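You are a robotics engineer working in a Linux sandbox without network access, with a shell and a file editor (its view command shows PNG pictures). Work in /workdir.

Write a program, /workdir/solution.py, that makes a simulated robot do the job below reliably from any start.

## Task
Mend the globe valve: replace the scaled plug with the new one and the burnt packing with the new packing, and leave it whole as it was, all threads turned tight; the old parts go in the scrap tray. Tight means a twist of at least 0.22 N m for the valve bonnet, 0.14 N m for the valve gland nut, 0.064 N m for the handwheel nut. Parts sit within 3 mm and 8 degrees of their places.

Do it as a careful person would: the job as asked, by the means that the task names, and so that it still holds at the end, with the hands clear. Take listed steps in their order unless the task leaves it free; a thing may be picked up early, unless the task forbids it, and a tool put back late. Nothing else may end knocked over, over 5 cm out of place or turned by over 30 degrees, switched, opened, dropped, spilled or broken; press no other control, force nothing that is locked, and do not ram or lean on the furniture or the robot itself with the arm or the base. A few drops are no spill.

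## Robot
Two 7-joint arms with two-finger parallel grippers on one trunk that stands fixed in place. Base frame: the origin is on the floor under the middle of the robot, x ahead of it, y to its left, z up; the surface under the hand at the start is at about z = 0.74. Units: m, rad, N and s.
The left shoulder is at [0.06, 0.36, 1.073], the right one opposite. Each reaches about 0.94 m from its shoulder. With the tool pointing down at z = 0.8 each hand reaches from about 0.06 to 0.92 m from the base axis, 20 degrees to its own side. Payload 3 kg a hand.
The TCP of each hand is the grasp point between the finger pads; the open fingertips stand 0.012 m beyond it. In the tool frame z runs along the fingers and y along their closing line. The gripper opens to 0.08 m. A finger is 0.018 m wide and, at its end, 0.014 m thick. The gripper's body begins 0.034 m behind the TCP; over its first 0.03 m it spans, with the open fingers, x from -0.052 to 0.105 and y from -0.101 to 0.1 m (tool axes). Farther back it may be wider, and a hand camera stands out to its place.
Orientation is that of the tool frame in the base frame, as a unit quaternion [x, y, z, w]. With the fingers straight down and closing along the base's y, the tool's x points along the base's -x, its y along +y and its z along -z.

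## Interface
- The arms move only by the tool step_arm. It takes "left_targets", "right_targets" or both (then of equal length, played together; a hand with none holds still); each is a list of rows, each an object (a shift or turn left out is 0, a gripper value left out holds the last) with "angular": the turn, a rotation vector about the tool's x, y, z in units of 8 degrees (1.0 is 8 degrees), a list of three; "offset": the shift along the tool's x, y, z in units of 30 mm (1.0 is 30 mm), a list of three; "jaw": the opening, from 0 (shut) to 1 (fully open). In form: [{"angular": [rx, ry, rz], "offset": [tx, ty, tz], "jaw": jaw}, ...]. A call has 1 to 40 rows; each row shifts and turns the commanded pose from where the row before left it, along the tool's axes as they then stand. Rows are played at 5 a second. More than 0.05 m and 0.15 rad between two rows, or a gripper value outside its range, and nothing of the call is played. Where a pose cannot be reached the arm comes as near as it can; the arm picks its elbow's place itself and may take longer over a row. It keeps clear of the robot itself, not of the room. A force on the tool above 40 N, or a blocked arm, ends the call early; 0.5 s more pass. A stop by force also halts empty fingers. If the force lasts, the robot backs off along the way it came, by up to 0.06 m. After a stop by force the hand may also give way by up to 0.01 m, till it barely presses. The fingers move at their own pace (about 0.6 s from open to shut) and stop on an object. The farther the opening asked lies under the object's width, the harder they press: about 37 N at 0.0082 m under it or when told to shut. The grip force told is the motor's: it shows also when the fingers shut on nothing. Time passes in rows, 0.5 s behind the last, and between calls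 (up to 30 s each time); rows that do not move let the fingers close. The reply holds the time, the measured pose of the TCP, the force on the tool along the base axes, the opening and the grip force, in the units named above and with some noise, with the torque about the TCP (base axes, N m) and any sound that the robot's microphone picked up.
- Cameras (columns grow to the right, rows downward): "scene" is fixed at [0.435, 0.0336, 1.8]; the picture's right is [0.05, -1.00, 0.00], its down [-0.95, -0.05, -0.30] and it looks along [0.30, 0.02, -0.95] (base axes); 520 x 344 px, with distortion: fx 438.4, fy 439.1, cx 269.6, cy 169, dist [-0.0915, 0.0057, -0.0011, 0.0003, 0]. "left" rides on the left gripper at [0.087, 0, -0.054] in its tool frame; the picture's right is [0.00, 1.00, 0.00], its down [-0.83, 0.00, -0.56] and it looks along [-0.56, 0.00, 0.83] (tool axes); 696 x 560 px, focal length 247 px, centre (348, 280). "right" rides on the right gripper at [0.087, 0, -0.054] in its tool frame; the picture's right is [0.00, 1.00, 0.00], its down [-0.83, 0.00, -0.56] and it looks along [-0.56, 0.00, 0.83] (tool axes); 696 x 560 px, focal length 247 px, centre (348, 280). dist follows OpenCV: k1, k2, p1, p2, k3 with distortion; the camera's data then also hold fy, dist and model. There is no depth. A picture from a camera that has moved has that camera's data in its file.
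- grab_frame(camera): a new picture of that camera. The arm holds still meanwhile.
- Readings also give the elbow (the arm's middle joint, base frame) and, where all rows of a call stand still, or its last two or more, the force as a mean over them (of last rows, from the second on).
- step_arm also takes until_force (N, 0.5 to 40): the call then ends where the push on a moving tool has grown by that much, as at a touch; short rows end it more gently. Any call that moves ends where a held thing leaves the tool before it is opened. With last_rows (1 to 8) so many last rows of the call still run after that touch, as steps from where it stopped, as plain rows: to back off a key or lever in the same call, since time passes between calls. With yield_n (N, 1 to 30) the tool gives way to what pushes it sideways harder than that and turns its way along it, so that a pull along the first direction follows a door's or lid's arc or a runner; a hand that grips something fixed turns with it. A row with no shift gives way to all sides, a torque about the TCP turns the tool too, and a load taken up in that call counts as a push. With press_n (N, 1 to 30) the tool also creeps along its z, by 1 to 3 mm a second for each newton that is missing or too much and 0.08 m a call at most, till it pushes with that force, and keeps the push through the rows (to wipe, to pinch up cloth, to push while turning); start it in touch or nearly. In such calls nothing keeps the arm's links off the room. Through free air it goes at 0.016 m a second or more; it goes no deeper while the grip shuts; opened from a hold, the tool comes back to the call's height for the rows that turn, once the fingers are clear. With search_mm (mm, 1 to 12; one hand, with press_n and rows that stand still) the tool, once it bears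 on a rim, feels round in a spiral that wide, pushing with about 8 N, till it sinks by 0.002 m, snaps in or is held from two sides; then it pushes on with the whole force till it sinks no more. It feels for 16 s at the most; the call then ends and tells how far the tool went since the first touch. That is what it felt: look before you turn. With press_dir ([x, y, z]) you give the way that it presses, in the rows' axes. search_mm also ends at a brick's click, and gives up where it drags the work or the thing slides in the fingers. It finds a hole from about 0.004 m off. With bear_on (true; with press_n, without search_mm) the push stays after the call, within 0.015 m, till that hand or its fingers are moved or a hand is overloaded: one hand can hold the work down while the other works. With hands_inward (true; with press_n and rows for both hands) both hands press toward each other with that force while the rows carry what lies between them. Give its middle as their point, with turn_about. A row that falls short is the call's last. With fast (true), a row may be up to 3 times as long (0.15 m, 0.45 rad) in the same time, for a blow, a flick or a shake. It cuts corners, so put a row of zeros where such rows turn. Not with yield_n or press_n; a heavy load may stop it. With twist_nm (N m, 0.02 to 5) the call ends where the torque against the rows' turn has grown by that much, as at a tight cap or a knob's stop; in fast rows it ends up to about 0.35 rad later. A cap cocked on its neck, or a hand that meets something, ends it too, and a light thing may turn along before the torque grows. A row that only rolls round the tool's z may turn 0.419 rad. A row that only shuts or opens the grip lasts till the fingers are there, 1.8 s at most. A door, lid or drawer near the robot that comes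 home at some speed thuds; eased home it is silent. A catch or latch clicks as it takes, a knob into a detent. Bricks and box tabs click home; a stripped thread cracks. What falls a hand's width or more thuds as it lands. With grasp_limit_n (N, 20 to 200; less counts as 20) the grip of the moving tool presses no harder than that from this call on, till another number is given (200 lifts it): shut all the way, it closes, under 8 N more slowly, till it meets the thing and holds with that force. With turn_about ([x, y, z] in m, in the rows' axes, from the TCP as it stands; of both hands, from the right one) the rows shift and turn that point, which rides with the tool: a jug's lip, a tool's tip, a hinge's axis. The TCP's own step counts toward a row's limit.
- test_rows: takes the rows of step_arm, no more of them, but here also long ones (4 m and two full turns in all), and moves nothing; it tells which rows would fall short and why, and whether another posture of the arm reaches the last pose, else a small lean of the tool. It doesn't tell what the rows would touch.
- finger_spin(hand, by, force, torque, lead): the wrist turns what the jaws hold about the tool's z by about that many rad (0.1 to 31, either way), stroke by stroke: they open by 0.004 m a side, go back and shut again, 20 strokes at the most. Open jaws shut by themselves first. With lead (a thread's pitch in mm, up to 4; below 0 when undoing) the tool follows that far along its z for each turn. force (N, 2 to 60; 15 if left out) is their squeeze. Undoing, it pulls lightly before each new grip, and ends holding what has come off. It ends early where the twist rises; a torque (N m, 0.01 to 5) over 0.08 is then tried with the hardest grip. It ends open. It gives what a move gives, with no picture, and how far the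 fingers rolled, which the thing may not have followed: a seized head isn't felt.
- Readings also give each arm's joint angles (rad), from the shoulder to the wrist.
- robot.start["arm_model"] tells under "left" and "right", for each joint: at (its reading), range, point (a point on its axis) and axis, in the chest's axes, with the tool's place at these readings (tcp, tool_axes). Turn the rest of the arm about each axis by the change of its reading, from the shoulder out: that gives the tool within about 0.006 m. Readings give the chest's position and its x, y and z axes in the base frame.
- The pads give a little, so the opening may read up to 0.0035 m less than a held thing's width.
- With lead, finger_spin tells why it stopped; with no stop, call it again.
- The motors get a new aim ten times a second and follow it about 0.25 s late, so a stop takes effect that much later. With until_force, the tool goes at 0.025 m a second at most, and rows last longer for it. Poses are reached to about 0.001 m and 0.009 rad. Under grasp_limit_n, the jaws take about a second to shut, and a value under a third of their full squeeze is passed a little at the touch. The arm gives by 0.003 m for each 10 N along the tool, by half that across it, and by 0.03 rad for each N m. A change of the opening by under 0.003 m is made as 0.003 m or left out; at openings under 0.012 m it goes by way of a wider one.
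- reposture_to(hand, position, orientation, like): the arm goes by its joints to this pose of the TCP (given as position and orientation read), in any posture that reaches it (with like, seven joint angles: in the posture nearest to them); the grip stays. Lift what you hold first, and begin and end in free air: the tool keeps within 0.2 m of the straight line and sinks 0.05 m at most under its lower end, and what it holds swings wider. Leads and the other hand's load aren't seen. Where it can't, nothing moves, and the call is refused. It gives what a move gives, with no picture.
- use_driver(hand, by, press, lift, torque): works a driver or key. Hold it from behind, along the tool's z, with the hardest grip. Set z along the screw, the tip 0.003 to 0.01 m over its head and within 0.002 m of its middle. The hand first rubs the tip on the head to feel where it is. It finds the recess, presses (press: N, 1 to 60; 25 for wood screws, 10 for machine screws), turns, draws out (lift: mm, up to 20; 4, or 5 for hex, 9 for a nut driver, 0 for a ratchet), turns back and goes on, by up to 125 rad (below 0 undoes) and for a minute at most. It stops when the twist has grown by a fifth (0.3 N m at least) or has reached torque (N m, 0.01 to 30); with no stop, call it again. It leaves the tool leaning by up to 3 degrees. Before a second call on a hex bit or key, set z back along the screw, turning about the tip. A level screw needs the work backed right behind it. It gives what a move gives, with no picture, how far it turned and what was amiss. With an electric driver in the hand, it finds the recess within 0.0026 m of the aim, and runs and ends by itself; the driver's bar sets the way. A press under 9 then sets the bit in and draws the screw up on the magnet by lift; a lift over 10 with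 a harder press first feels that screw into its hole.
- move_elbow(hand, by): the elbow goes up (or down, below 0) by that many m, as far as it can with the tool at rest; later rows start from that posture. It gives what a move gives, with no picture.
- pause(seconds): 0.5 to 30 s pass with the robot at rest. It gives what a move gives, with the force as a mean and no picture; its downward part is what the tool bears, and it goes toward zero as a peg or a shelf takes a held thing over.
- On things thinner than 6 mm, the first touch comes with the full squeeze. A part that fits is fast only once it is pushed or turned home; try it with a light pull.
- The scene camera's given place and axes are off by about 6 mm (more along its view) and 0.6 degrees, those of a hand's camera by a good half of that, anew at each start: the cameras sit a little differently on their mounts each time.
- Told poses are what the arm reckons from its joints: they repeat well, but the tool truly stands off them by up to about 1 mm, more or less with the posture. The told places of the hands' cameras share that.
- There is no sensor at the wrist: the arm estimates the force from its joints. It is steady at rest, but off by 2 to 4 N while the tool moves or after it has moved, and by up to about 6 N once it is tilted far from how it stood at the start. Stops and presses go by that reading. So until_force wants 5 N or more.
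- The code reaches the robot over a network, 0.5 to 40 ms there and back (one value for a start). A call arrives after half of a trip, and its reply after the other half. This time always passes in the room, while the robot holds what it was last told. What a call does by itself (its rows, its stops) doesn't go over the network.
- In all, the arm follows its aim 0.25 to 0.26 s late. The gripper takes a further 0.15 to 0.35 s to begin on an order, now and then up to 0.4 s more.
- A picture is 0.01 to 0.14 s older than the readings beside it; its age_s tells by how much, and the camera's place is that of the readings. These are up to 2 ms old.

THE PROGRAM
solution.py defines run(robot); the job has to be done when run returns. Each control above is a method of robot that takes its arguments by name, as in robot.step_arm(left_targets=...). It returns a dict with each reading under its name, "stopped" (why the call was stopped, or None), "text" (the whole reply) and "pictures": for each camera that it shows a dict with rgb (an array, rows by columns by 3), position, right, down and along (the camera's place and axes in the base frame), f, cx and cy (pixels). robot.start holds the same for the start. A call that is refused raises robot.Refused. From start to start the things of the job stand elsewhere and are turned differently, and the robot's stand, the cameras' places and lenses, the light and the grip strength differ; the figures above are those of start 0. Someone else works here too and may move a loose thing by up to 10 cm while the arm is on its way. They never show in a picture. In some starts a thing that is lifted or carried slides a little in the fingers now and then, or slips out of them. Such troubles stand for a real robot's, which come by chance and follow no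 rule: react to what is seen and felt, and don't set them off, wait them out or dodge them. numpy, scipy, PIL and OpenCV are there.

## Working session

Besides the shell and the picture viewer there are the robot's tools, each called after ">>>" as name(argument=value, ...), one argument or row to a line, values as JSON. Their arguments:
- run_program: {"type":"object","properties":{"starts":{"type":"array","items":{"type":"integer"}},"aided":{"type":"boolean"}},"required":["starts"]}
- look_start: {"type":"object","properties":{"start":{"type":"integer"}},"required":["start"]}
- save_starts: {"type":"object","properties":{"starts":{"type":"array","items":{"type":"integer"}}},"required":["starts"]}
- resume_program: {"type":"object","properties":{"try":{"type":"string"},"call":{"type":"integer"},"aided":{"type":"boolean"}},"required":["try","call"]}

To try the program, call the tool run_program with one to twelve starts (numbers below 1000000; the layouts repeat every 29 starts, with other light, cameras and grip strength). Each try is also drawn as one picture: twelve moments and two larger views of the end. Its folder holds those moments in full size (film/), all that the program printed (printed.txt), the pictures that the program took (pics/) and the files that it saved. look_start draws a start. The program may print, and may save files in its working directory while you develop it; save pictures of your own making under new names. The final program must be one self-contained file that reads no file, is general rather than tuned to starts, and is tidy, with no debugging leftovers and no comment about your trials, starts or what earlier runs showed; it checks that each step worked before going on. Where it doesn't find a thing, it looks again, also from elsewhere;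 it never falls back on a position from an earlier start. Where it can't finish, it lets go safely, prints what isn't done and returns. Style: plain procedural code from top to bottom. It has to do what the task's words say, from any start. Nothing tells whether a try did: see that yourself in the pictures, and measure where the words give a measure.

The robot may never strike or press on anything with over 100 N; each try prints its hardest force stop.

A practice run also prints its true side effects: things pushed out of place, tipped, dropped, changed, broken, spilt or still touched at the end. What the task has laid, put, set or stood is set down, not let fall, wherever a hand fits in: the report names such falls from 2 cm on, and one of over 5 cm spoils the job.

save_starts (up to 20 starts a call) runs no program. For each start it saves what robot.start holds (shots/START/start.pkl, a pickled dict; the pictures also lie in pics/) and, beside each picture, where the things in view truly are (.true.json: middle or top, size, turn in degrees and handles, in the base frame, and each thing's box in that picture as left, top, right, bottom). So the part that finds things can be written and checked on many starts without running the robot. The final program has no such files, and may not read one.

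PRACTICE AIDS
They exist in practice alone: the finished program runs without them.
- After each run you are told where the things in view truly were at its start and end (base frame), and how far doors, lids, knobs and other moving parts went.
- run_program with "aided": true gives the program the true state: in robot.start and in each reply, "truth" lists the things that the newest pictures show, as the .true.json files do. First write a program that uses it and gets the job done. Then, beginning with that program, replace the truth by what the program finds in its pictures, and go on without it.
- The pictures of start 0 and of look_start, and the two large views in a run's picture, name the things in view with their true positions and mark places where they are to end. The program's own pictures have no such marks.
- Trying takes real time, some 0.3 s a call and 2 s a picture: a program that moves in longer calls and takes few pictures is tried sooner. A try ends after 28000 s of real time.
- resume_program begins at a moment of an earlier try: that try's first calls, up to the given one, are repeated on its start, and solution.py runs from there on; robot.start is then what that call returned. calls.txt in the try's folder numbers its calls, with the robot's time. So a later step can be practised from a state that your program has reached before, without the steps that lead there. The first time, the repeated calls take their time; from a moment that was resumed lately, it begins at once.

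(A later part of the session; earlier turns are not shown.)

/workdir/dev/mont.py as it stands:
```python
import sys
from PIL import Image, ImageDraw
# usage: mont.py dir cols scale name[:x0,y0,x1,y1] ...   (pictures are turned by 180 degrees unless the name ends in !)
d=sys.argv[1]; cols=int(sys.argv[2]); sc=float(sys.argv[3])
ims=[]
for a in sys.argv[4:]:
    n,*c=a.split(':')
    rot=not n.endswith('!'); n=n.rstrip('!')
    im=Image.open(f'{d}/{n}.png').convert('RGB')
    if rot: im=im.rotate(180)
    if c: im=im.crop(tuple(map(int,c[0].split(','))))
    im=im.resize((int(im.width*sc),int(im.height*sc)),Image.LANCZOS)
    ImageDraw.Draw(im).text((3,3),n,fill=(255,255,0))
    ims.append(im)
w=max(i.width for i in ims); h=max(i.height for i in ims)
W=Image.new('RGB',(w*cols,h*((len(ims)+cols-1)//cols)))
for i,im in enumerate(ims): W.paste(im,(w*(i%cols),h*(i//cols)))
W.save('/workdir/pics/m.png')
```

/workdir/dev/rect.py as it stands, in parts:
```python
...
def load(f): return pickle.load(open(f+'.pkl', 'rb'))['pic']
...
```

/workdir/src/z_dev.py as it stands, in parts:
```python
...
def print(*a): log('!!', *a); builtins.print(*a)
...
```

```bash
cd /workdir; cat > dev/track.py <<'E'
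import sys, glob, pickle
d=sys.argv[1]; last=None
for f in sorted(glob.glob(d+'/p0*.pkl')):
    D=pickle.load(open(f,'rb')); K=D['known']
    row=[]
    for k in sys.argv[2:]:
        for n,t in K.items():
            if k in n and 'yaw' in t: row.append((k,[round(1000*x) for x in t['centre']],t['yaw'],t['tilt'])); break
    if row!=last: print(f[-9:-4],D['tag'],*row)
    last=row
E
python dev/track.py runs/030_start1 'valve body' bonnet 'gland nut' | head -40;  python dev/track.py runs/030_start3 'valve body' bonnet 'gland nut' | head -40; grep -A6 "tighten.*gland 0" runs/030_start3/log.txt | cut -c1-220; grep -B1 -A3 " spin" runs/023_start1/log.txt runs/024_start1/log.txt runs/025_start1/log.txt | grep "spin\|roll\|stopp\|strokes" | cut -c1-200 | head -30
```

```text
p0002 survey ('valve body', [635, -20, 781], -90.0, 0) ('bonnet', [635, -20, 836], -90.0, 0) ('gland nut', [635, -20, 868], -90.0, 0)
p0109 loose gland ('valve body', [635, -20, 781], -90.0, 0) ('bonnet', [635, -20, 836], -90.0, 0) ('gland nut', [505, 24, 756], 75.0, 0)
p0174 valve ('valve body', [634, -20, 781], -90.0, 0) ('bonnet', [635, -20, 842], -4.0, 0) ('gland nut', [505, 24, 756], 75.0, 0)
p0202 loose spindle ('valve body', [634, -20, 781], -90.0, 0) ('bonnet', [475, 94, 764], 12.0, 0) ('gland nut', [505, 24, 756], 75.0, 0)
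p0247 valve ('valve body', [634, -20, 781], -90.0, 0) ('bonnet', [634, -20, 889], -4.0, 1) ('gland nut', [505, 24, 756], 75.0, 0)
p0257 loose new packing ('valve body', [634, -20, 781], -90.0, 0) ('bonnet', [634, -20, 842], -4.0, 0) ('gland nut', [505, 24, 756], 75.0, 0)
p0301 valve ('valve body', [634, -20, 781], -90.0, 0) ('bonnet', [634, -20, 842], -4.0, 0) ('gland nut', [634, -20, 951], -104.0, 0)
p0329 valve ('valve body', [634, -20, 781], -90.0, 0) ('bonnet', [634, -20, 836], -1.0, 0) ('gland nut', [634, -20, 868], -99.0, 0)
p0410 valve ('valve body', [634, -20, 804], 62.0, 0) ('bonnet', [634, -20, 859], 151.0, 0) ('gland nut', [634, -21, 891], 54.0, 0)
p0002 survey ('valve body', [735, 80, 781], -90.0, 0) ('bonnet', [735, 80, 836], -90.0, 0) ('gland nut', [735, 80, 868], -90.0, 0)
p0111 loose gland ('valve body', [735, 80, 781], -90.0, 0) ('bonnet', [735, 80, 836], -90.0, 0) ('gland nut', [605, 26, 756], 42.0, 0)
p0184 valve ('valve body', [733, 81, 781], -89.0, 0) ('bonnet', [733, 81, 842], -150.0, 0) ('gland nut', [605, 26, 756], 42.0, 0)
p0234 loose spindle ('valve body', [733, 81, 781], -89.0, 0) ('bonnet', [523, 37, 764], -163.0, 0) ('gland nut', [605, 26, 756], 42.0, 0)
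p0300 valve ('valve body', [733, 81, 781], -89.0, 0) ('bonnet', [734, 81, 889], -151.0, 1) ('gland nut', [605, 26, 756], 42.0, 0)
p0308 loose new packing ('valve body', [733, 81, 781], -89.0, 0) ('bonnet', [733, 81, 842], -151.0, 0) ('gland nut', [605, 26, 756], 42.0, 0)
p0368 valve ('valve body', [733, 81, 781], -89.0, 0) ('bonnet', [733, 81, 842], -151.0, 0) ('gland nut', [733, 81, 951], 123.0, 0)
p0395 valve ('valve body', [733, 81, 781], -89.0, 0) ('bonnet', [733, 81, 836], -152.0, 0) ('gland nut', [733, 81, 868], 123.0, 0)
p0474 valve ('valve body', [733, 83, 803], -13.0, 1) ('bonnet', [733, 83, 858], -75.0, 1) ('gland nut', [734, 82, 890], -160.0, 1)
> tighten left gland 0.33 t=624
  #389 [654] l fing n=0 {'by': 7, 'force': 30, 'torque': 0.33, 'lead': 1.5} p=[0.7336 0.0819 0.8837] yaw=-87 t=0 d=[ 0.6  0.9 -1.8] F=[-0.2, 1.2, -0.1] Mz=-0.07 w=0.0458 q7=-1.363
       | fingers rolled: 6.999
       | strokes: 4
  #390 [671] l fing n=0 {'by': 7, 'force': 30, 'torque': 0.33, 'lead': 1.5} p=[0.7333 0.0816 0.8837] yaw=-129 t=0 d=[-0.3 -0.3  0. ] F=[-1.3, 0.9, -0.2] Mz=-0.1 w=0.0458 q7=-1.068
       | fingers rolled: 0.646
       | strokes: 2
runs/023_start1/log.txt:[749.1] r spin: p=[ 0.6312 -0.0194  0.8947] att=[-85.   0.   0.] d=[ 0.4  0.1 -2. ] e=[  0.4  -0.6 132.5] F=[-0.8, 0.5, 0.5] M=[0.03, -0.16, -0.16] w=0.0454 gf=0.1 q7=-0.194
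runs/023_start1/log.txt-     | fingers rolled: 7.994
runs/023_start1/log.txt-     | strokes: 4
runs/024_start1/log.txt:[832.0] r spin: p=[ 0.6311 -0.0202  0.8857] att=[205.   0.   0.] d=[ 0.1 -0.2 -3.7] e=[ -0.1  -0.  117.7] F=[-0.5, -1.2, 1.1] M=[-0.15, 0.02, -0.04] w=0.0454 gf=0.1 q7=1.161
runs/024_start1/log.txt-     | fingers rolled: 10.681
runs/024_start1/log.txt-     | strokes: 5
runs/024_start1/log.txt-     | stopped: the twist at the wrist rose to the torque asked for
runs/025_start1/log.txt:[846.6] r spin 0.3: p=[ 0.6312 -0.0199  0.8857] att=[-37.   0.   0.] d=[0.1 0.2 0. ] e=[ -0.   -0.1 -27. ] F=[-0.4, -1.0, -0.2] M=[0.0, -0.16, -0.06] w=0.0458 gf=0.0 q7=1.588
runs/025_start1/log.txt-     | fingers rolled: 0.332
runs/025_start1/log.txt-     | strokes: 2
runs/025_start1/log.txt-     | stopped: the twist at the wrist rose to the torque asked for
runs/025_start1/log.txt:[859.6] r spin 0.36: p=[ 0.6312 -0.0199  0.8857] att=[-37.   0.   0.] d=[0.1 0.2 0. ] e=[  0.    0.  -31.2] F=[-0.3, 1.0, 0.5] M=[-0.29, -0.23, -0.13] w=0.0448 gf=0.1 q7=1.658
runs/025_start1/log.txt-     | fingers rolled: 0.017
runs/025_start1/log.txt-     | strokes: 2
runs/025_start1/log.txt-     | stopped: the twist at the wrist rose to the torque asked for
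runs/025_start1/log.txt:[882.7] r spin 0.45: p=[ 0.6311 -0.0197  0.8858] att=[-37.   0.   0.] d=[0.  0.4 0.1] e=[-0.1  0.1 -7.7] F=[-1.1, 0.0, 0.4] M=[-0.23, -0.24, -0.11] w=0.0442 gf=0.1 q7=1.203
runs/025_start1/log.txt-     | fingers rolled: 0.593
runs/025_start1/log.txt-     | strokes: 3
runs/025_start1/log.txt:[889.6] r spin 0.6: p=[ 0.6312 -0.0197  0.8858] att=[-37.   0.   0.] d=[0.1 0.4 0.1] e=[  0.1   0.2 -41.9] F=[-0.1, 0.4, 0.2] M=[-0.14, 0.09, -0.16] w=0.0454 gf=0.1 q7=1.777
runs/025_start1/log.txt-     | fingers rolled: 0.593
runs/025_start1/log.txt-     | strokes: 1
runs/025_start1/log.txt:[903.7] r spin 0.9: p=[ 0.6313 -0.0195  0.8861] att=[-37.   0.   0.] d=[0.2 0.6 0.4] e=[  0.4   0.4 -31.2] F=[-0.3, 0.5, -0.1] M=[-0.09, -0.1, 0.01] w=0.0458 gf=0.1 q7=1.623
runs/025_start1/log.txt-     | fingers rolled: 0.593
runs/025_start1/log.txt-     | strokes: 1
```

```bash
cd /workdir; sed -n 16,235p runs/030_start1/log.txt | grep -v "pic right\|pic left" | sed 's/  */ /g; s/ step / /; s/ q7=.*//; s/ t=0//; s/{.until_force.: \([0-9]*\)}/uf\1/; s/0\.\([0-9][0-9][0-9][0-9]\)/.\1/g' | grep -v "stopped in row" | cut -c1-130 | awk 'NR<=24 || (NR>=28 && NR<=42) || (NR>=68 && NR<=92) || (NR>=118 && NR<=175)'
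```

```text
 #14 [10] l n=6 p=[.4197 .3995 1.1022] yaw=0 d=[-0.1 -0.5 -0.8] F=[1.2, -1.1, -0.5] Mz=-0.11 w=0.08
 #15 [12] r n=4 p=[ 0.434 -.2202 0.99 ] yaw=0 d=[-1. -0.2 0. ] F=[-0.8, -0.6, 1.2] Mz=-0.11 w=0.08
 #17 [13] r n=3 p=[ .6057 -.2208 .9903] yaw=0 d=[ 0.7 -0.8 0.3] F=[-0.6, 0.9, 0.3] Mz=-0.08 w=0.08
=== 2 take off the handwheel nut call=18 t=13
> hold_wheel left t=13
 #19 [14] r n=1 p=[ .6049 -.2204 1.0304] yaw=0 d=[-0.1 -0.4 0.4] F=[0.4, 0.1, -0.2] Mz=0.03 w=0.08
 #20 [16] r n=5 p=[ .4204 -.4003 1.102 ] yaw=0 d=[ 0.4 -0.3 -1. ] F=[-0.7, 0.7, 2.1] Mz=-0.17 w=0.08
 #21 [18] l n=8 p=[0.629 .0123 1.0295] yaw=-80 t=84 d=[-0.3 -0.2 -0.5] F=[1.1, -0.9, -4.8] Mz=-0.27 w=0.08
 #22 [19] l n=2 p=[.6287 .0124 .9485] yaw=-80 t=84 d=[-0.6 -0.1 0.5] F=[-0.5, 0.3, -5.7] Mz=-0.15 w=0.08
 #24 [20] l n=1 p=[ .6349 -.0166 0.919 ] yaw=-80 t=84 d=[0.4 0.4 1. ] F=[2.1, 0.1, -4.4] Mz=-0.34 w=0.08
 #25 [21] l n=5 uf10 p=[ .6346 -0.017 .8973] yaw=-80 t=84 d=[ 0.1 0. -0.7] F=[-0.8, 0.3, -4.3] Mz=-0.23 w=0.08
 #26 [23] l n=1 p=[ .6347 -.0169 .8974] yaw=-80 t=84 d=[ 0.2 0.1 -0.6] F=[-0.8, 0.2, -4.3] Mz=-0.23 w=.0547
> unscrew_from_above right nut t=23
 #27 [25] r n=8 p=[ .6351 -.0196 .9695] yaw=-56 d=[ 0.1 0.4 -0.5] F=[0.0, -0.7, 1.0] Mz=-0.08 w=.0346
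 #28 [26] r n=1 p=[ .6355 -.0202 .9515] yaw=-56 d=[ 0.5 -0.2 -0.5] F=[-0.5, -0.7, 0.9] Mz=0.0 w=.0346
 #30 [28] r n=1 p=[ .6356 -.0207 .9364] yaw=-56 d=[ 0.6 -0.7 0.9] F=[-0.5, -0.6, -0.3] Mz=-0.25 w=.0346
 #31 [29] r n=3 uf8 p=[ .6355 -.0209 .9246] yaw=-56 d=[ 0.5 -0.9 1.1] F=[-0.6, 0.5, 0.4] Mz=-0.08 w=.0346
 > unscrew right nut -.9805962970480462 4.013143702951955 t=29
 #32 [30] r n=1 p=[ .6355 -.0209 .9245] yaw=-56 d=[ 0.5 -0.9 1. ] F=[-0.7, 0.5, 0.4] Mz=-0.08 w=.0166
 #33 [35] r n=25 p=[ 0.635 -.0205 .9251] yaw=230 d=[ 0. -0.5 1. ] F=[-4.0, 1.6, 0.8] Mz=-0.07 w=0.016
 #34 [39] r n=14 p=[ .6357 -.0203 .9251] yaw=-56 d=[ 0.7 -0.3 1. ] F=[1.9, -1.1, 1.4] Mz=-0.07 w=0.017
 #35 [42] r n=13 p=[ 0.635 -.0199 .9258] yaw=230 d=[0. 0.1 1. ] F=[-4.9, 0.1, 3.4] Mz=-0.13 w=0.017
 #36 [47] r n=14 p=[ .6362 -.0206 .9254] yaw=-56 d=[ 1.2 -0.6 0.6] F=[-0.3, 0.7, 0.7] Mz=-0.13 w=0.017
 #37 [50] r n=13 p=[ .6352 -.0203 .9258] yaw=230 d=[ 0.2 -0.3 0.4] F=[-4.5, -0.1, 0.2] Mz=-0.18 w=.0166
 #41 [65] r n=13 p=[ .6351 -.0203 .9269] yaw=230 d=[ 0.1 -0.3 0.2] F=[-4.7, -0.4, 1.4] Mz=-0.23 w=0.017
 #42 [69] r n=14 p=[ .6358 -0.02 .9279] yaw=-56 d=[0.8 0. 1.2] F=[-1.0, -0.3, 2.1] Mz=0.02 w=.0166
 #43 [72] r n=13 p=[ .6352 -.0204 .9286] yaw=230 d=[ 0.2 -0.4 1.3] F=[-5.4, 0.3, 0.6] Mz=-0.15 w=.0166
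 #44 [76] r n=14 p=[ .6353 -.0203 .9276] yaw=-56 d=[ 0.3 -0.3 0.3] F=[-0.9, 0.5, 1.0] Mz=-0.04 w=0.016
 #45 [79] r n=13 p=[ .6353 -.0204 .9285] yaw=230 d=[ 0.3 -0.4 0.5] F=[-3.4, 1.7, 0.0] Mz=-0.17 w=0.016
 #46 [80] r n=2 p=[ 0.635 -.0205 .9299] yaw=230 d=[ 0. -0.5 -2.6] F=[-0.6, 1.0, -9.4] Mz=-0.11 w=0.016
 #47 [81] r n=1 p=[ .6356 -.0199 .9287] yaw=230 d=[0.6 0.1 0.7] F=[-3.0, 1.0, -1.5] Mz=-0.11 w=0.016
 #48 [85] r n=14 p=[ .6358 -.0205 .9287] yaw=-56 d=[ 0.8 -0.5 0.7] F=[-0.3, 0.2, 0.9] Mz=-0.12 w=0.017
 #49 [88] r n=13 p=[ .6357 -.0203 .9292] yaw=230 d=[ 0.7 -0.3 0.9] F=[-2.7, 0.4, 2.1] Mz=-0.25 w=.0166
 #50 [89] r n=2 p=[ .6354 -.0206 .9333] yaw=230 d=[ 0.4 -0.6 0.5] F=[-1.4, -0.9, -0.1] Mz=-0.05 w=.0166
 #51 [90] r n=1 p=[ .6353 -.0205 .9332] yaw=230 d=[ 0.3 -0.5 0.4] F=[-1.5, -0.8, -0.2] Mz=-0.05 w=.0166
 > draw_off right t=90
 #52 [90] r n=1 uf14 p=[ .6357 -.0207 .9379] yaw=230 d=[ 0.7 -0.7 0.1] F=[0.6, 0.7, 0.4] Mz=-0.16 w=.0166
> set_down right t=90
 #54 [91] r n=1 p=[ .6354 -0.021 .9705] yaw=230 d=[ 0.4 -1. 0.5] F=[0.6, -0.3, -1.6] Mz=-0.22 w=.0166
 #78 [121] r n=9 uf6 p=[ .5052 -.1131 .7529] yaw=44 d=[0.4 0.6 6.3] F=[0.8, -0.7, 1.6] Mz=-0.19 w=.0534
 #79 [122] r n=1 p=[ .5052 -.1131 .7529] yaw=44 d=[0.4 0.6 0. ] F=[0.4, -0.9, 1.4] Mz=-0.18 w=.0714
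 #80 [123] r n=1 p=[ .5043 -.1129 .8029] yaw=44 d=[-0.5 0.8 -0. ] F=[0.5, 1.2, -0.3] Mz=-0.17 w=.0714
> release_wheel t=123
=== 4 take off the gland nut call=81 t=123
> unscrew_from_above right gland t=123
 #82 [124] r n=3 p=[ .5052 -0.114 .9696] yaw=44 d=[ 0.4 -0.3 -0.4] F=[-0.6, 0.7, -2.2] Mz=-0.21 w=.0714
 #83 [126] r n=6 p=[ .6347 -.0192 .9699] yaw=-56 d=[-0.3 0.8 -0.1] F=[-1.9, -0.1, 1.5] Mz=-0.06 w=.0464
 #84 [126] r n=1 p=[ 0.635 -.0195 .9458] yaw=-56 d=[0. 0.5 0.3] F=[0.3, 0.8, 2.7] Mz=-0.28 w=.0464
 #86 [127] r n=1 p=[ .6358 -.0199 0.897 ] yaw=-56 d=[0.8 0.1 0. ] F=[0.0, 0.1, 0.6] Mz=-0.13 w=.0464
 #87 [128] r n=3 uf8 p=[ .6354 -.0198 .8847] yaw=-56 d=[ 0.4 0.2 -0.3] F=[-0.4, 0.2, 1.4] Mz=-0.14 w=.0464
 > unscrew right gland -.9805962970480462 4.0841437029519545 t=128
 #88 [130] r n=1 p=[ .6353 -.0199 .8847] yaw=-56 d=[ 0.3 0.1 -0.3] F=[-1.0, 0.2, 1.2] Mz=-0.15 w=.0291
 #89 [136] r n=26 p=[ .6347 -.0199 .8858] yaw=234 d=[-0.3 0.1 -0.4] F=[-0.6, 0.3, 0.3] Mz=-0.15 w=.0291
 #90 [140] r n=15 p=[ .6349 -.0197 .8859] yaw=-56 d=[-0.1 0.3 -0.3] F=[-0.5, -0.8, 0.8] Mz=-0.25 w=.0294
 #91 [143] r n=13 p=[ .6348 -.0198 .8868] yaw=234 d=[-0.2 0.2 -0.6] F=[-1.7, 2.0, -0.6] Mz=-0.18 w=.0294
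 #92 [147] r n=15 p=[ .6349 -.0197 .8874] yaw=-56 d=[-0.1 0.3 -0. ] F=[0.6, 0.0, 0.9] Mz=-0.13 w=.0294
 #93 [151] r n=13 p=[ .6347 -.0196 .8886] yaw=234 d=[-0.3 0.4 -0. ] F=[-0.8, 0.6, -0.1] Mz=-0.13 w=.0294
 #94 [155] r n=15 p=[ .6351 -0.02 .8882] yaw=-56 d=[ 0.1 0. -0.4] F=[-0.1, -0.7, 0.3] Mz=-0.19 w=.0288
 #95 [158] r n=13 p=[ .6348 -0.02 .8892] yaw=234 d=[-0.2 0. -0.3] F=[-0.9, 0.5, -0.3] Mz=-0.02 w=.0288
 #96 [159] r n=2 p=[ .6349 -0.02 .8892] yaw=234 d=[-0.1 0. -4.8] F=[-1.8, -0.3, -12.1] Mz=-0.03 w=.0288
 #97 [160] r n=1 p=[ .6348 -0.02 .8892] yaw=234 d=[-0.2 0. -0.3] F=[-0.9, -0.6, -0.1] Mz=-0.03 w=.0288
 #98 [164] r n=15 p=[ .6353 -0.02 .8892] yaw=-56 d=[ 0.3 0. -0.3] F=[0.1, 1.1, 0.5] Mz=-0.19 w=.0294
 #99 [167] r n=13 p=[ .6351 -.0201 .8905] yaw=234 d=[ 0.1 -0.1 1. ] F=[-1.2, 0.9, 3.0] Mz=-0.13 w=.0294
 #100 [168] r n=2 p=[ 0.635 -.0202 .8939] yaw=234 d=[ 0. -0.2 -0.1] F=[0.0, 0.6, -1.9] Mz=-0.18 w=.0294
 #123 [197] r n=1 p=[ .4358 -.0238 .7533] yaw=42 d=[0.5 0.9 0. ] F=[0.4, -1.4, 0.9] Mz=-0.07 w=.0346
 #124 [198] r n=1 p=[ 0.436 -.0245 .8029] yaw=42 d=[ 0.7 0.2 -0.4] F=[0.0, -0.9, -0.4] Mz=-0.02 w=.0346
> release_wheel t=198
=== 6 undo the bonnet call=125 t=198
> unscrew_bonnet t=198
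 #126 [199] r n=3 p=[ 0.436 -.0255 .9691] yaw=42 d=[ 0.7 -0.8 -0.9] F=[0.5, -0.7, -0.3] Mz=-0.19 w=.0346
 #127 [201] r n=4 p=[ .6354 -.0195 .9699] yaw=31 d=[ 0.4 0.5 -0.1] F=[1.0, 0.5, 0.1] Mz=-0.31 w=.0458
 #128 [203] r n=1 p=[ .6352 -.0199 .9457] yaw=31 d=[0.2 0.1 0.2] F=[-1.0, 0.2, 0.8] Mz=-0.31 w=.0458
 #131 [205] r n=6 p=[.6199 .0202 .9702] yaw=111 t=38 d=[ 0. -0.1 0.2] F=[-0.1, 1.0, 1.3] Mz=-0.29 w=.0458
 #132 [206] r n=2 p=[.6203 .0205 .8621] yaw=111 t=38 d=[0.4 0.2 0.1] F=[0.8, 0.3, 1.0] Mz=-0.16 w=.0458
 #133 [206] r n=1 p=[ .6292 -.0056 .8522] yaw=111 t=38 d=[-0.5 0.4 0.2] F=[0.8, 0.2, 1.3] Mz=-0.19 w=.0458
 #134 [208] r n=3 uf8 p=[ .6346 -.0171 .8523] yaw=111 t=38 d=[0.7 0.1 0.3] F=[0.9, 0.7, 1.7] Mz=-0.42 w=.0458
 > unscrew right bonnet -1.211325549042376 .7085366281513865 t=208
 #135 [209] r n=1 p=[ .6342 -.0172 .8514] yaw=111 t=38 d=[ 0.3 -0. -0.6] F=[1.2, 0.8, 1.8] Mz=-0.37 w=.0285
 #136 [213] r n=16 p=[ .6324 -.0219 .8524] yaw=221 t=38 d=[-0.3 0.1 -0.1] F=[-0.2, 2.9, 1.0] Mz=-0.4 w=.0278
 #137 [216] r n=10 p=[ .6341 -.0178 .8517] yaw=111 t=38 d=[ 0.2 -0.6 -0.8] F=[2.4, -0.3, 2.3] Mz=-0.28 w=.0285
 #138 [219] r n=8 p=[ 0.633 -0.021 .8523] yaw=221 t=38 d=[ 0.3 1. -0.6] F=[4.0, 4.7, 2.6] Mz=-0.25 w=.0285
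 #139 [223] r n=10 p=[ .6335 -.0171 .8524] yaw=111 t=38 d=[-0.4 0.1 -0.5] F=[0.3, -1.0, 1.3] Mz=-0.06 w=.0285
 #140 [225] r n=8 p=[ .6312 -.0224 0.853 ] yaw=221 t=38 d=[-1.5 -0.4 -0.4] F=[-3.4, -0.8, 1.3] Mz=-0.25 w=.0278
 #141 [228] r n=10 p=[ .6339 -.0176 .8539] yaw=111 t=38 d=[-0. -0.4 0.5] F=[1.4, 0.4, 3.4] Mz=-0.34 w=.0282
 #142 [231] r n=8 p=[ .6327 -.0212 .8543] yaw=221 t=38 d=[-0. 0.8 0.5] F=[3.9, 2.4, 3.9] Mz=-0.15 w=.0282
 #143 [234] r n=10 p=[ .6339 -0.018 .8537] yaw=111 t=38 d=[-0. -0.8 -0.1] F=[1.4, -1.9, 1.0] Mz=-0.29 w=.0285
 #144 [236] r n=8 p=[ .6327 -.0209 .8544] yaw=221 t=38 d=[-0. 1.1 0.1] F=[4.9, 5.3, 1.9] Mz=-0.21 w=.0285
 #145 [240] r n=10 p=[ .6333 -.0174 .8545] yaw=111 t=38 d=[-0.6 -0.2 0.2] F=[0.1, -1.5, 4.2] Mz=-0.24 w=.0282
 #146 [242] r n=8 p=[ .6322 -.0212 .8555] yaw=221 t=38 d=[-0.5 0.8 0.8] F=[2.9, 1.9, 3.6] Mz=-0.19 w=.0278
 #147 [246] r n=10 p=[ .6332 -0.017 .8551] yaw=111 t=38 d=[-0.7 0.2 0.3] F=[-0.5, -1.6, 1.4] Mz=-0.23 w=.0282
 #148 [248] r n=8 p=[ .6321 -.0214 .8558] yaw=221 t=38 d=[-0.6 0.6 0.6] F=[0.3, 3.4, 4.3] Mz=-0.3 w=.0282
 #149 [251] r n=10 p=[ .6338 -.0178 .8557] yaw=111 t=38 d=[-0.1 -0.6 0.5] F=[0.5, -2.1, 4.1] Mz=-0.26 w=.0285
 #150 [253] r n=8 p=[ .6329 -.0209 .8562] yaw=221 t=38 d=[0.2 1.1 0.5] F=[4.8, 4.1, 4.8] Mz=-0.15 w=.0285
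 #151 [257] r n=10 p=[ .6333 -.0168 .8556] yaw=111 t=38 d=[-0.6 0.4 -0.1] F=[0.9, 1.6, 1.0] Mz=-0.3 w=.0282
 #152 [260] r n=8 p=[ .6322 -.0213 .8564] yaw=221 t=38 d=[-0.5 0.7 0.3] F=[-0.2, 2.8, 1.1] Mz=-0.01 w=.0278
 #153 [262] r n=10 p=[ .6339 -.0177 .8556] yaw=111 t=38 d=[-0. -0.5 -0.5] F=[0.3, -0.5, 1.9] Mz=-0.11 w=.0285
 #154 [265] r n=8 p=[ .6325 -.0211 .8565] yaw=221 t=38 d=[-0.2 0.9 -0.1] F=[1.7, 2.8, 1.5] Mz=-0.24 w=.0282
 #155 [268] r n=10 p=[ .6334 -.0172 .8568] yaw=111 t=38 d=[-0.5 -0. 0.2] F=[0.7, 1.4, 2.9] Mz=-0.29 w=.0285
 #156 [270] r n=8 p=[ .6324 -.0211 .8573] yaw=221 t=38 d=[-0.3 0.9 0.3] F=[0.7, 3.8, 5.5] Mz=-0.27 w=.0285
 #157 [275] r n=10 p=[ .6335 -.0173 .8565] yaw=111 t=38 d=[-0.4 -0.1 -0.5] F=[-0.6, 0.0, 1.7] Mz=-0.24 w=.0282
 #158 [277] r n=8 p=[ .6324 -0.021 .8574] yaw=221 t=38 d=[-0.3 1. -0.1] F=[0.0, 1.7, 3.4] Mz=-0.05 w=.0278
 #159 [278] r n=2 p=[ .6325 -0.021 .8574] yaw=221 t=38 d=[-0.2 1. -4.6] F=[-0.2, 2.8, -5.7] Mz=-0.08 w=.0278
 #160 [278] r n=1 p=[ .6325 -0.021 .8574] yaw=221 t=38 d=[-0.2 1. -0.1] F=[-1.5, 2.3, 2.6] Mz=-0.11 w=.0278
 #161 [282] r n=10 p=[ .6338 -.0179 .8567] yaw=111 t=38 d=[-0.1 -0.7 -0.8] F=[-0.2, -2.2, 1.9] Mz=-0.17 w=.0285
 #162 [284] r n=8 p=[ .6326 -.0208 .8575] yaw=221 t=38 d=[-0.1 1.2 -0.5] F=[4.3, 4.7, 2.9] Mz=-0.34 w=.0282
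 #163 [284] r n=2 p=[ .6325 -.0209 .8578] yaw=221 t=38 d=[-0.2 1.1 -4.7] F=[1.3, 3.8, -7.8] Mz=-0.3 w=.0282
 #164 [285] r n=1 p=[ .6325 -.0209 .8578] yaw=221 t=38 d=[-0.2 1.1 -0.2] F=[1.4, 3.5, 2.2] Mz=-0.31 w=.0282
 #165 [289] r n=10 p=[ .6331 -.0166 .8584] yaw=111 t=38 d=[-0.8 0.6 0.4] F=[-1.8, 1.3, 2.6] Mz=-0.21 w=.0285
 #166 [291] r n=8 p=[ .6323 -.0219 .8586] yaw=221 t=38 d=[-0.4 0.1 0.6] F=[-1.7, 1.5, 3.8] Mz=-0.31 w=.0285
 #167 [292] r n=2 p=[ .6325 -.0224 .8616] yaw=221 t=38 d=[-0.2 -0.4 -0.9] F=[-0.6, 0.7, -0.3] Mz=-0.26 w=.0285
 #168 [293] r n=4 uf6 p=[ .6328 -.0217 .8591] yaw=221 t=38 d=[0.1 0.3 4.6] F=[-1.1, -0.7, 1.5] Mz=0.05 w=.0285
 #169 [294] r n=1 p=[ .6329 -.0217 .8591] yaw=221 t=38 d=[0.2 0.3 0. ] F=[-0.2, -0.8, 2.2] Mz=0.06 w=.0464
 #170 [295] r n=1 p=[ .6021 -.0476 .8692] yaw=221 t=38 d=[-0.2 0.4 0.1] F=[0.4, 0.7, 0.9] Mz=-0.36 w=.0464
=== 7 scrap the burnt packing call=170 t=295
> lift_off right old packing t=295
 #171 [297] r n=2 p=[ .6029 -.0474 .9698] yaw=221 t=38 d=[ 0.6 0.6 -0.2] F=[-1.0, 1.3, 1.5] Mz=-0.36 w=.0464
 #172 [300] r n=12 p=[ .6361 -.0201 0.969 ] yaw=31 d=[ 1.1 -0.1 -1. ] F=[-0.1, 0.2, 1.0] Mz=-0.35 w=.0346
 #173 [300] r n=1 p=[ .6356 -.0199 .9458] yaw=31 d=[0.6 0.1 0.3] F=[-0.9, 0.1, 1.0] Mz=-0.17 w=.0346
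 #175 [302] r n=1 p=[ .6339 -.0204 .8955] yaw=31 d=[-0.1 -0.4 0. ] F=[0.8, -0.4, 1.4] Mz=0.01 w=.0346
 #176 [303] r n=3 uf8 p=[ .6343 -.0203 .8835] yaw=31 d=[ 0.3 -0.3 0. ] F=[-0.4, 0.2, 1.8] Mz=-0.08 w=.0346
 #177 [304] r n=1 p=[ .6339 -.0198 .8837] yaw=31 d=[-0.1 0.2 0.2] F=[-0.6, 0.3, 1.5] Mz=-0.02 w=.0166
 > draw_off right t=304
```

```bash
cd /workdir; python - <<'E'
import glob,pickle
for d in ('runs/030_start3',):
    print([ (f[-8:-4],pickle.load(open(f,'rb'))['tag']) for f in sorted(glob.glob(d+'/p0*.pkl'))][:48])
E
python dev/mont.py runs/030_start3 3 0.75 $(ls runs/030_start3/p0*.png | head -9 | xargs -n1 basename | sed 's/.png//')
```

```text
[('0002', 'survey'), ('0004', 'survey'), ('0008', 'survey'), ('0010', 'survey'), ('0012', 'survey'), ('0016', 'survey'), ('0018', 'survey'), ('0021', 'valve'), ('0027', 'valve'), ('0058', 'loose nut'), ('0067', 'valve'), ('0079', 'loose wheel'), ('0083', 'valve'), ('0111', 'loose gland'), ('0115', 'valve'), ('0127', 'loose follower'), ('0131', 'valve'), ('0184', 'valve'), ('0196', 'loose old packing'), ('0203', 'loose old packing'), ('0216', 'loose old packing'), ('0222', 'valve'), ('0234', 'loose spindle'), ('0238', 'valve'), ('0250', 'loose old plug'), ('0257', 'loose old plug'), ('0269', 'loose old plug'), ('0276', 'loose new plug'), ('0284', 'valve'), ('0292', 'loose spindle'), ('0300', 'valve'), ('0308', 'loose new packing'), ('0321', 'loose new packing'), ('0326', 'loose new packing'), ('0335', 'valve'), ('0343', 'loose follower'), ('0352', 'valve'), ('0360', 'loose gland'), ('0368', 'valve'), ('0395', 'valve'), ('0403', 'loose wheel'), ('0412', 'valve'), ('0421', 'valve'), ('0431', 'loose nut'), ('0440', 'valve'), ('0466', 'loose nut'), ('0474', 'valve')]
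```

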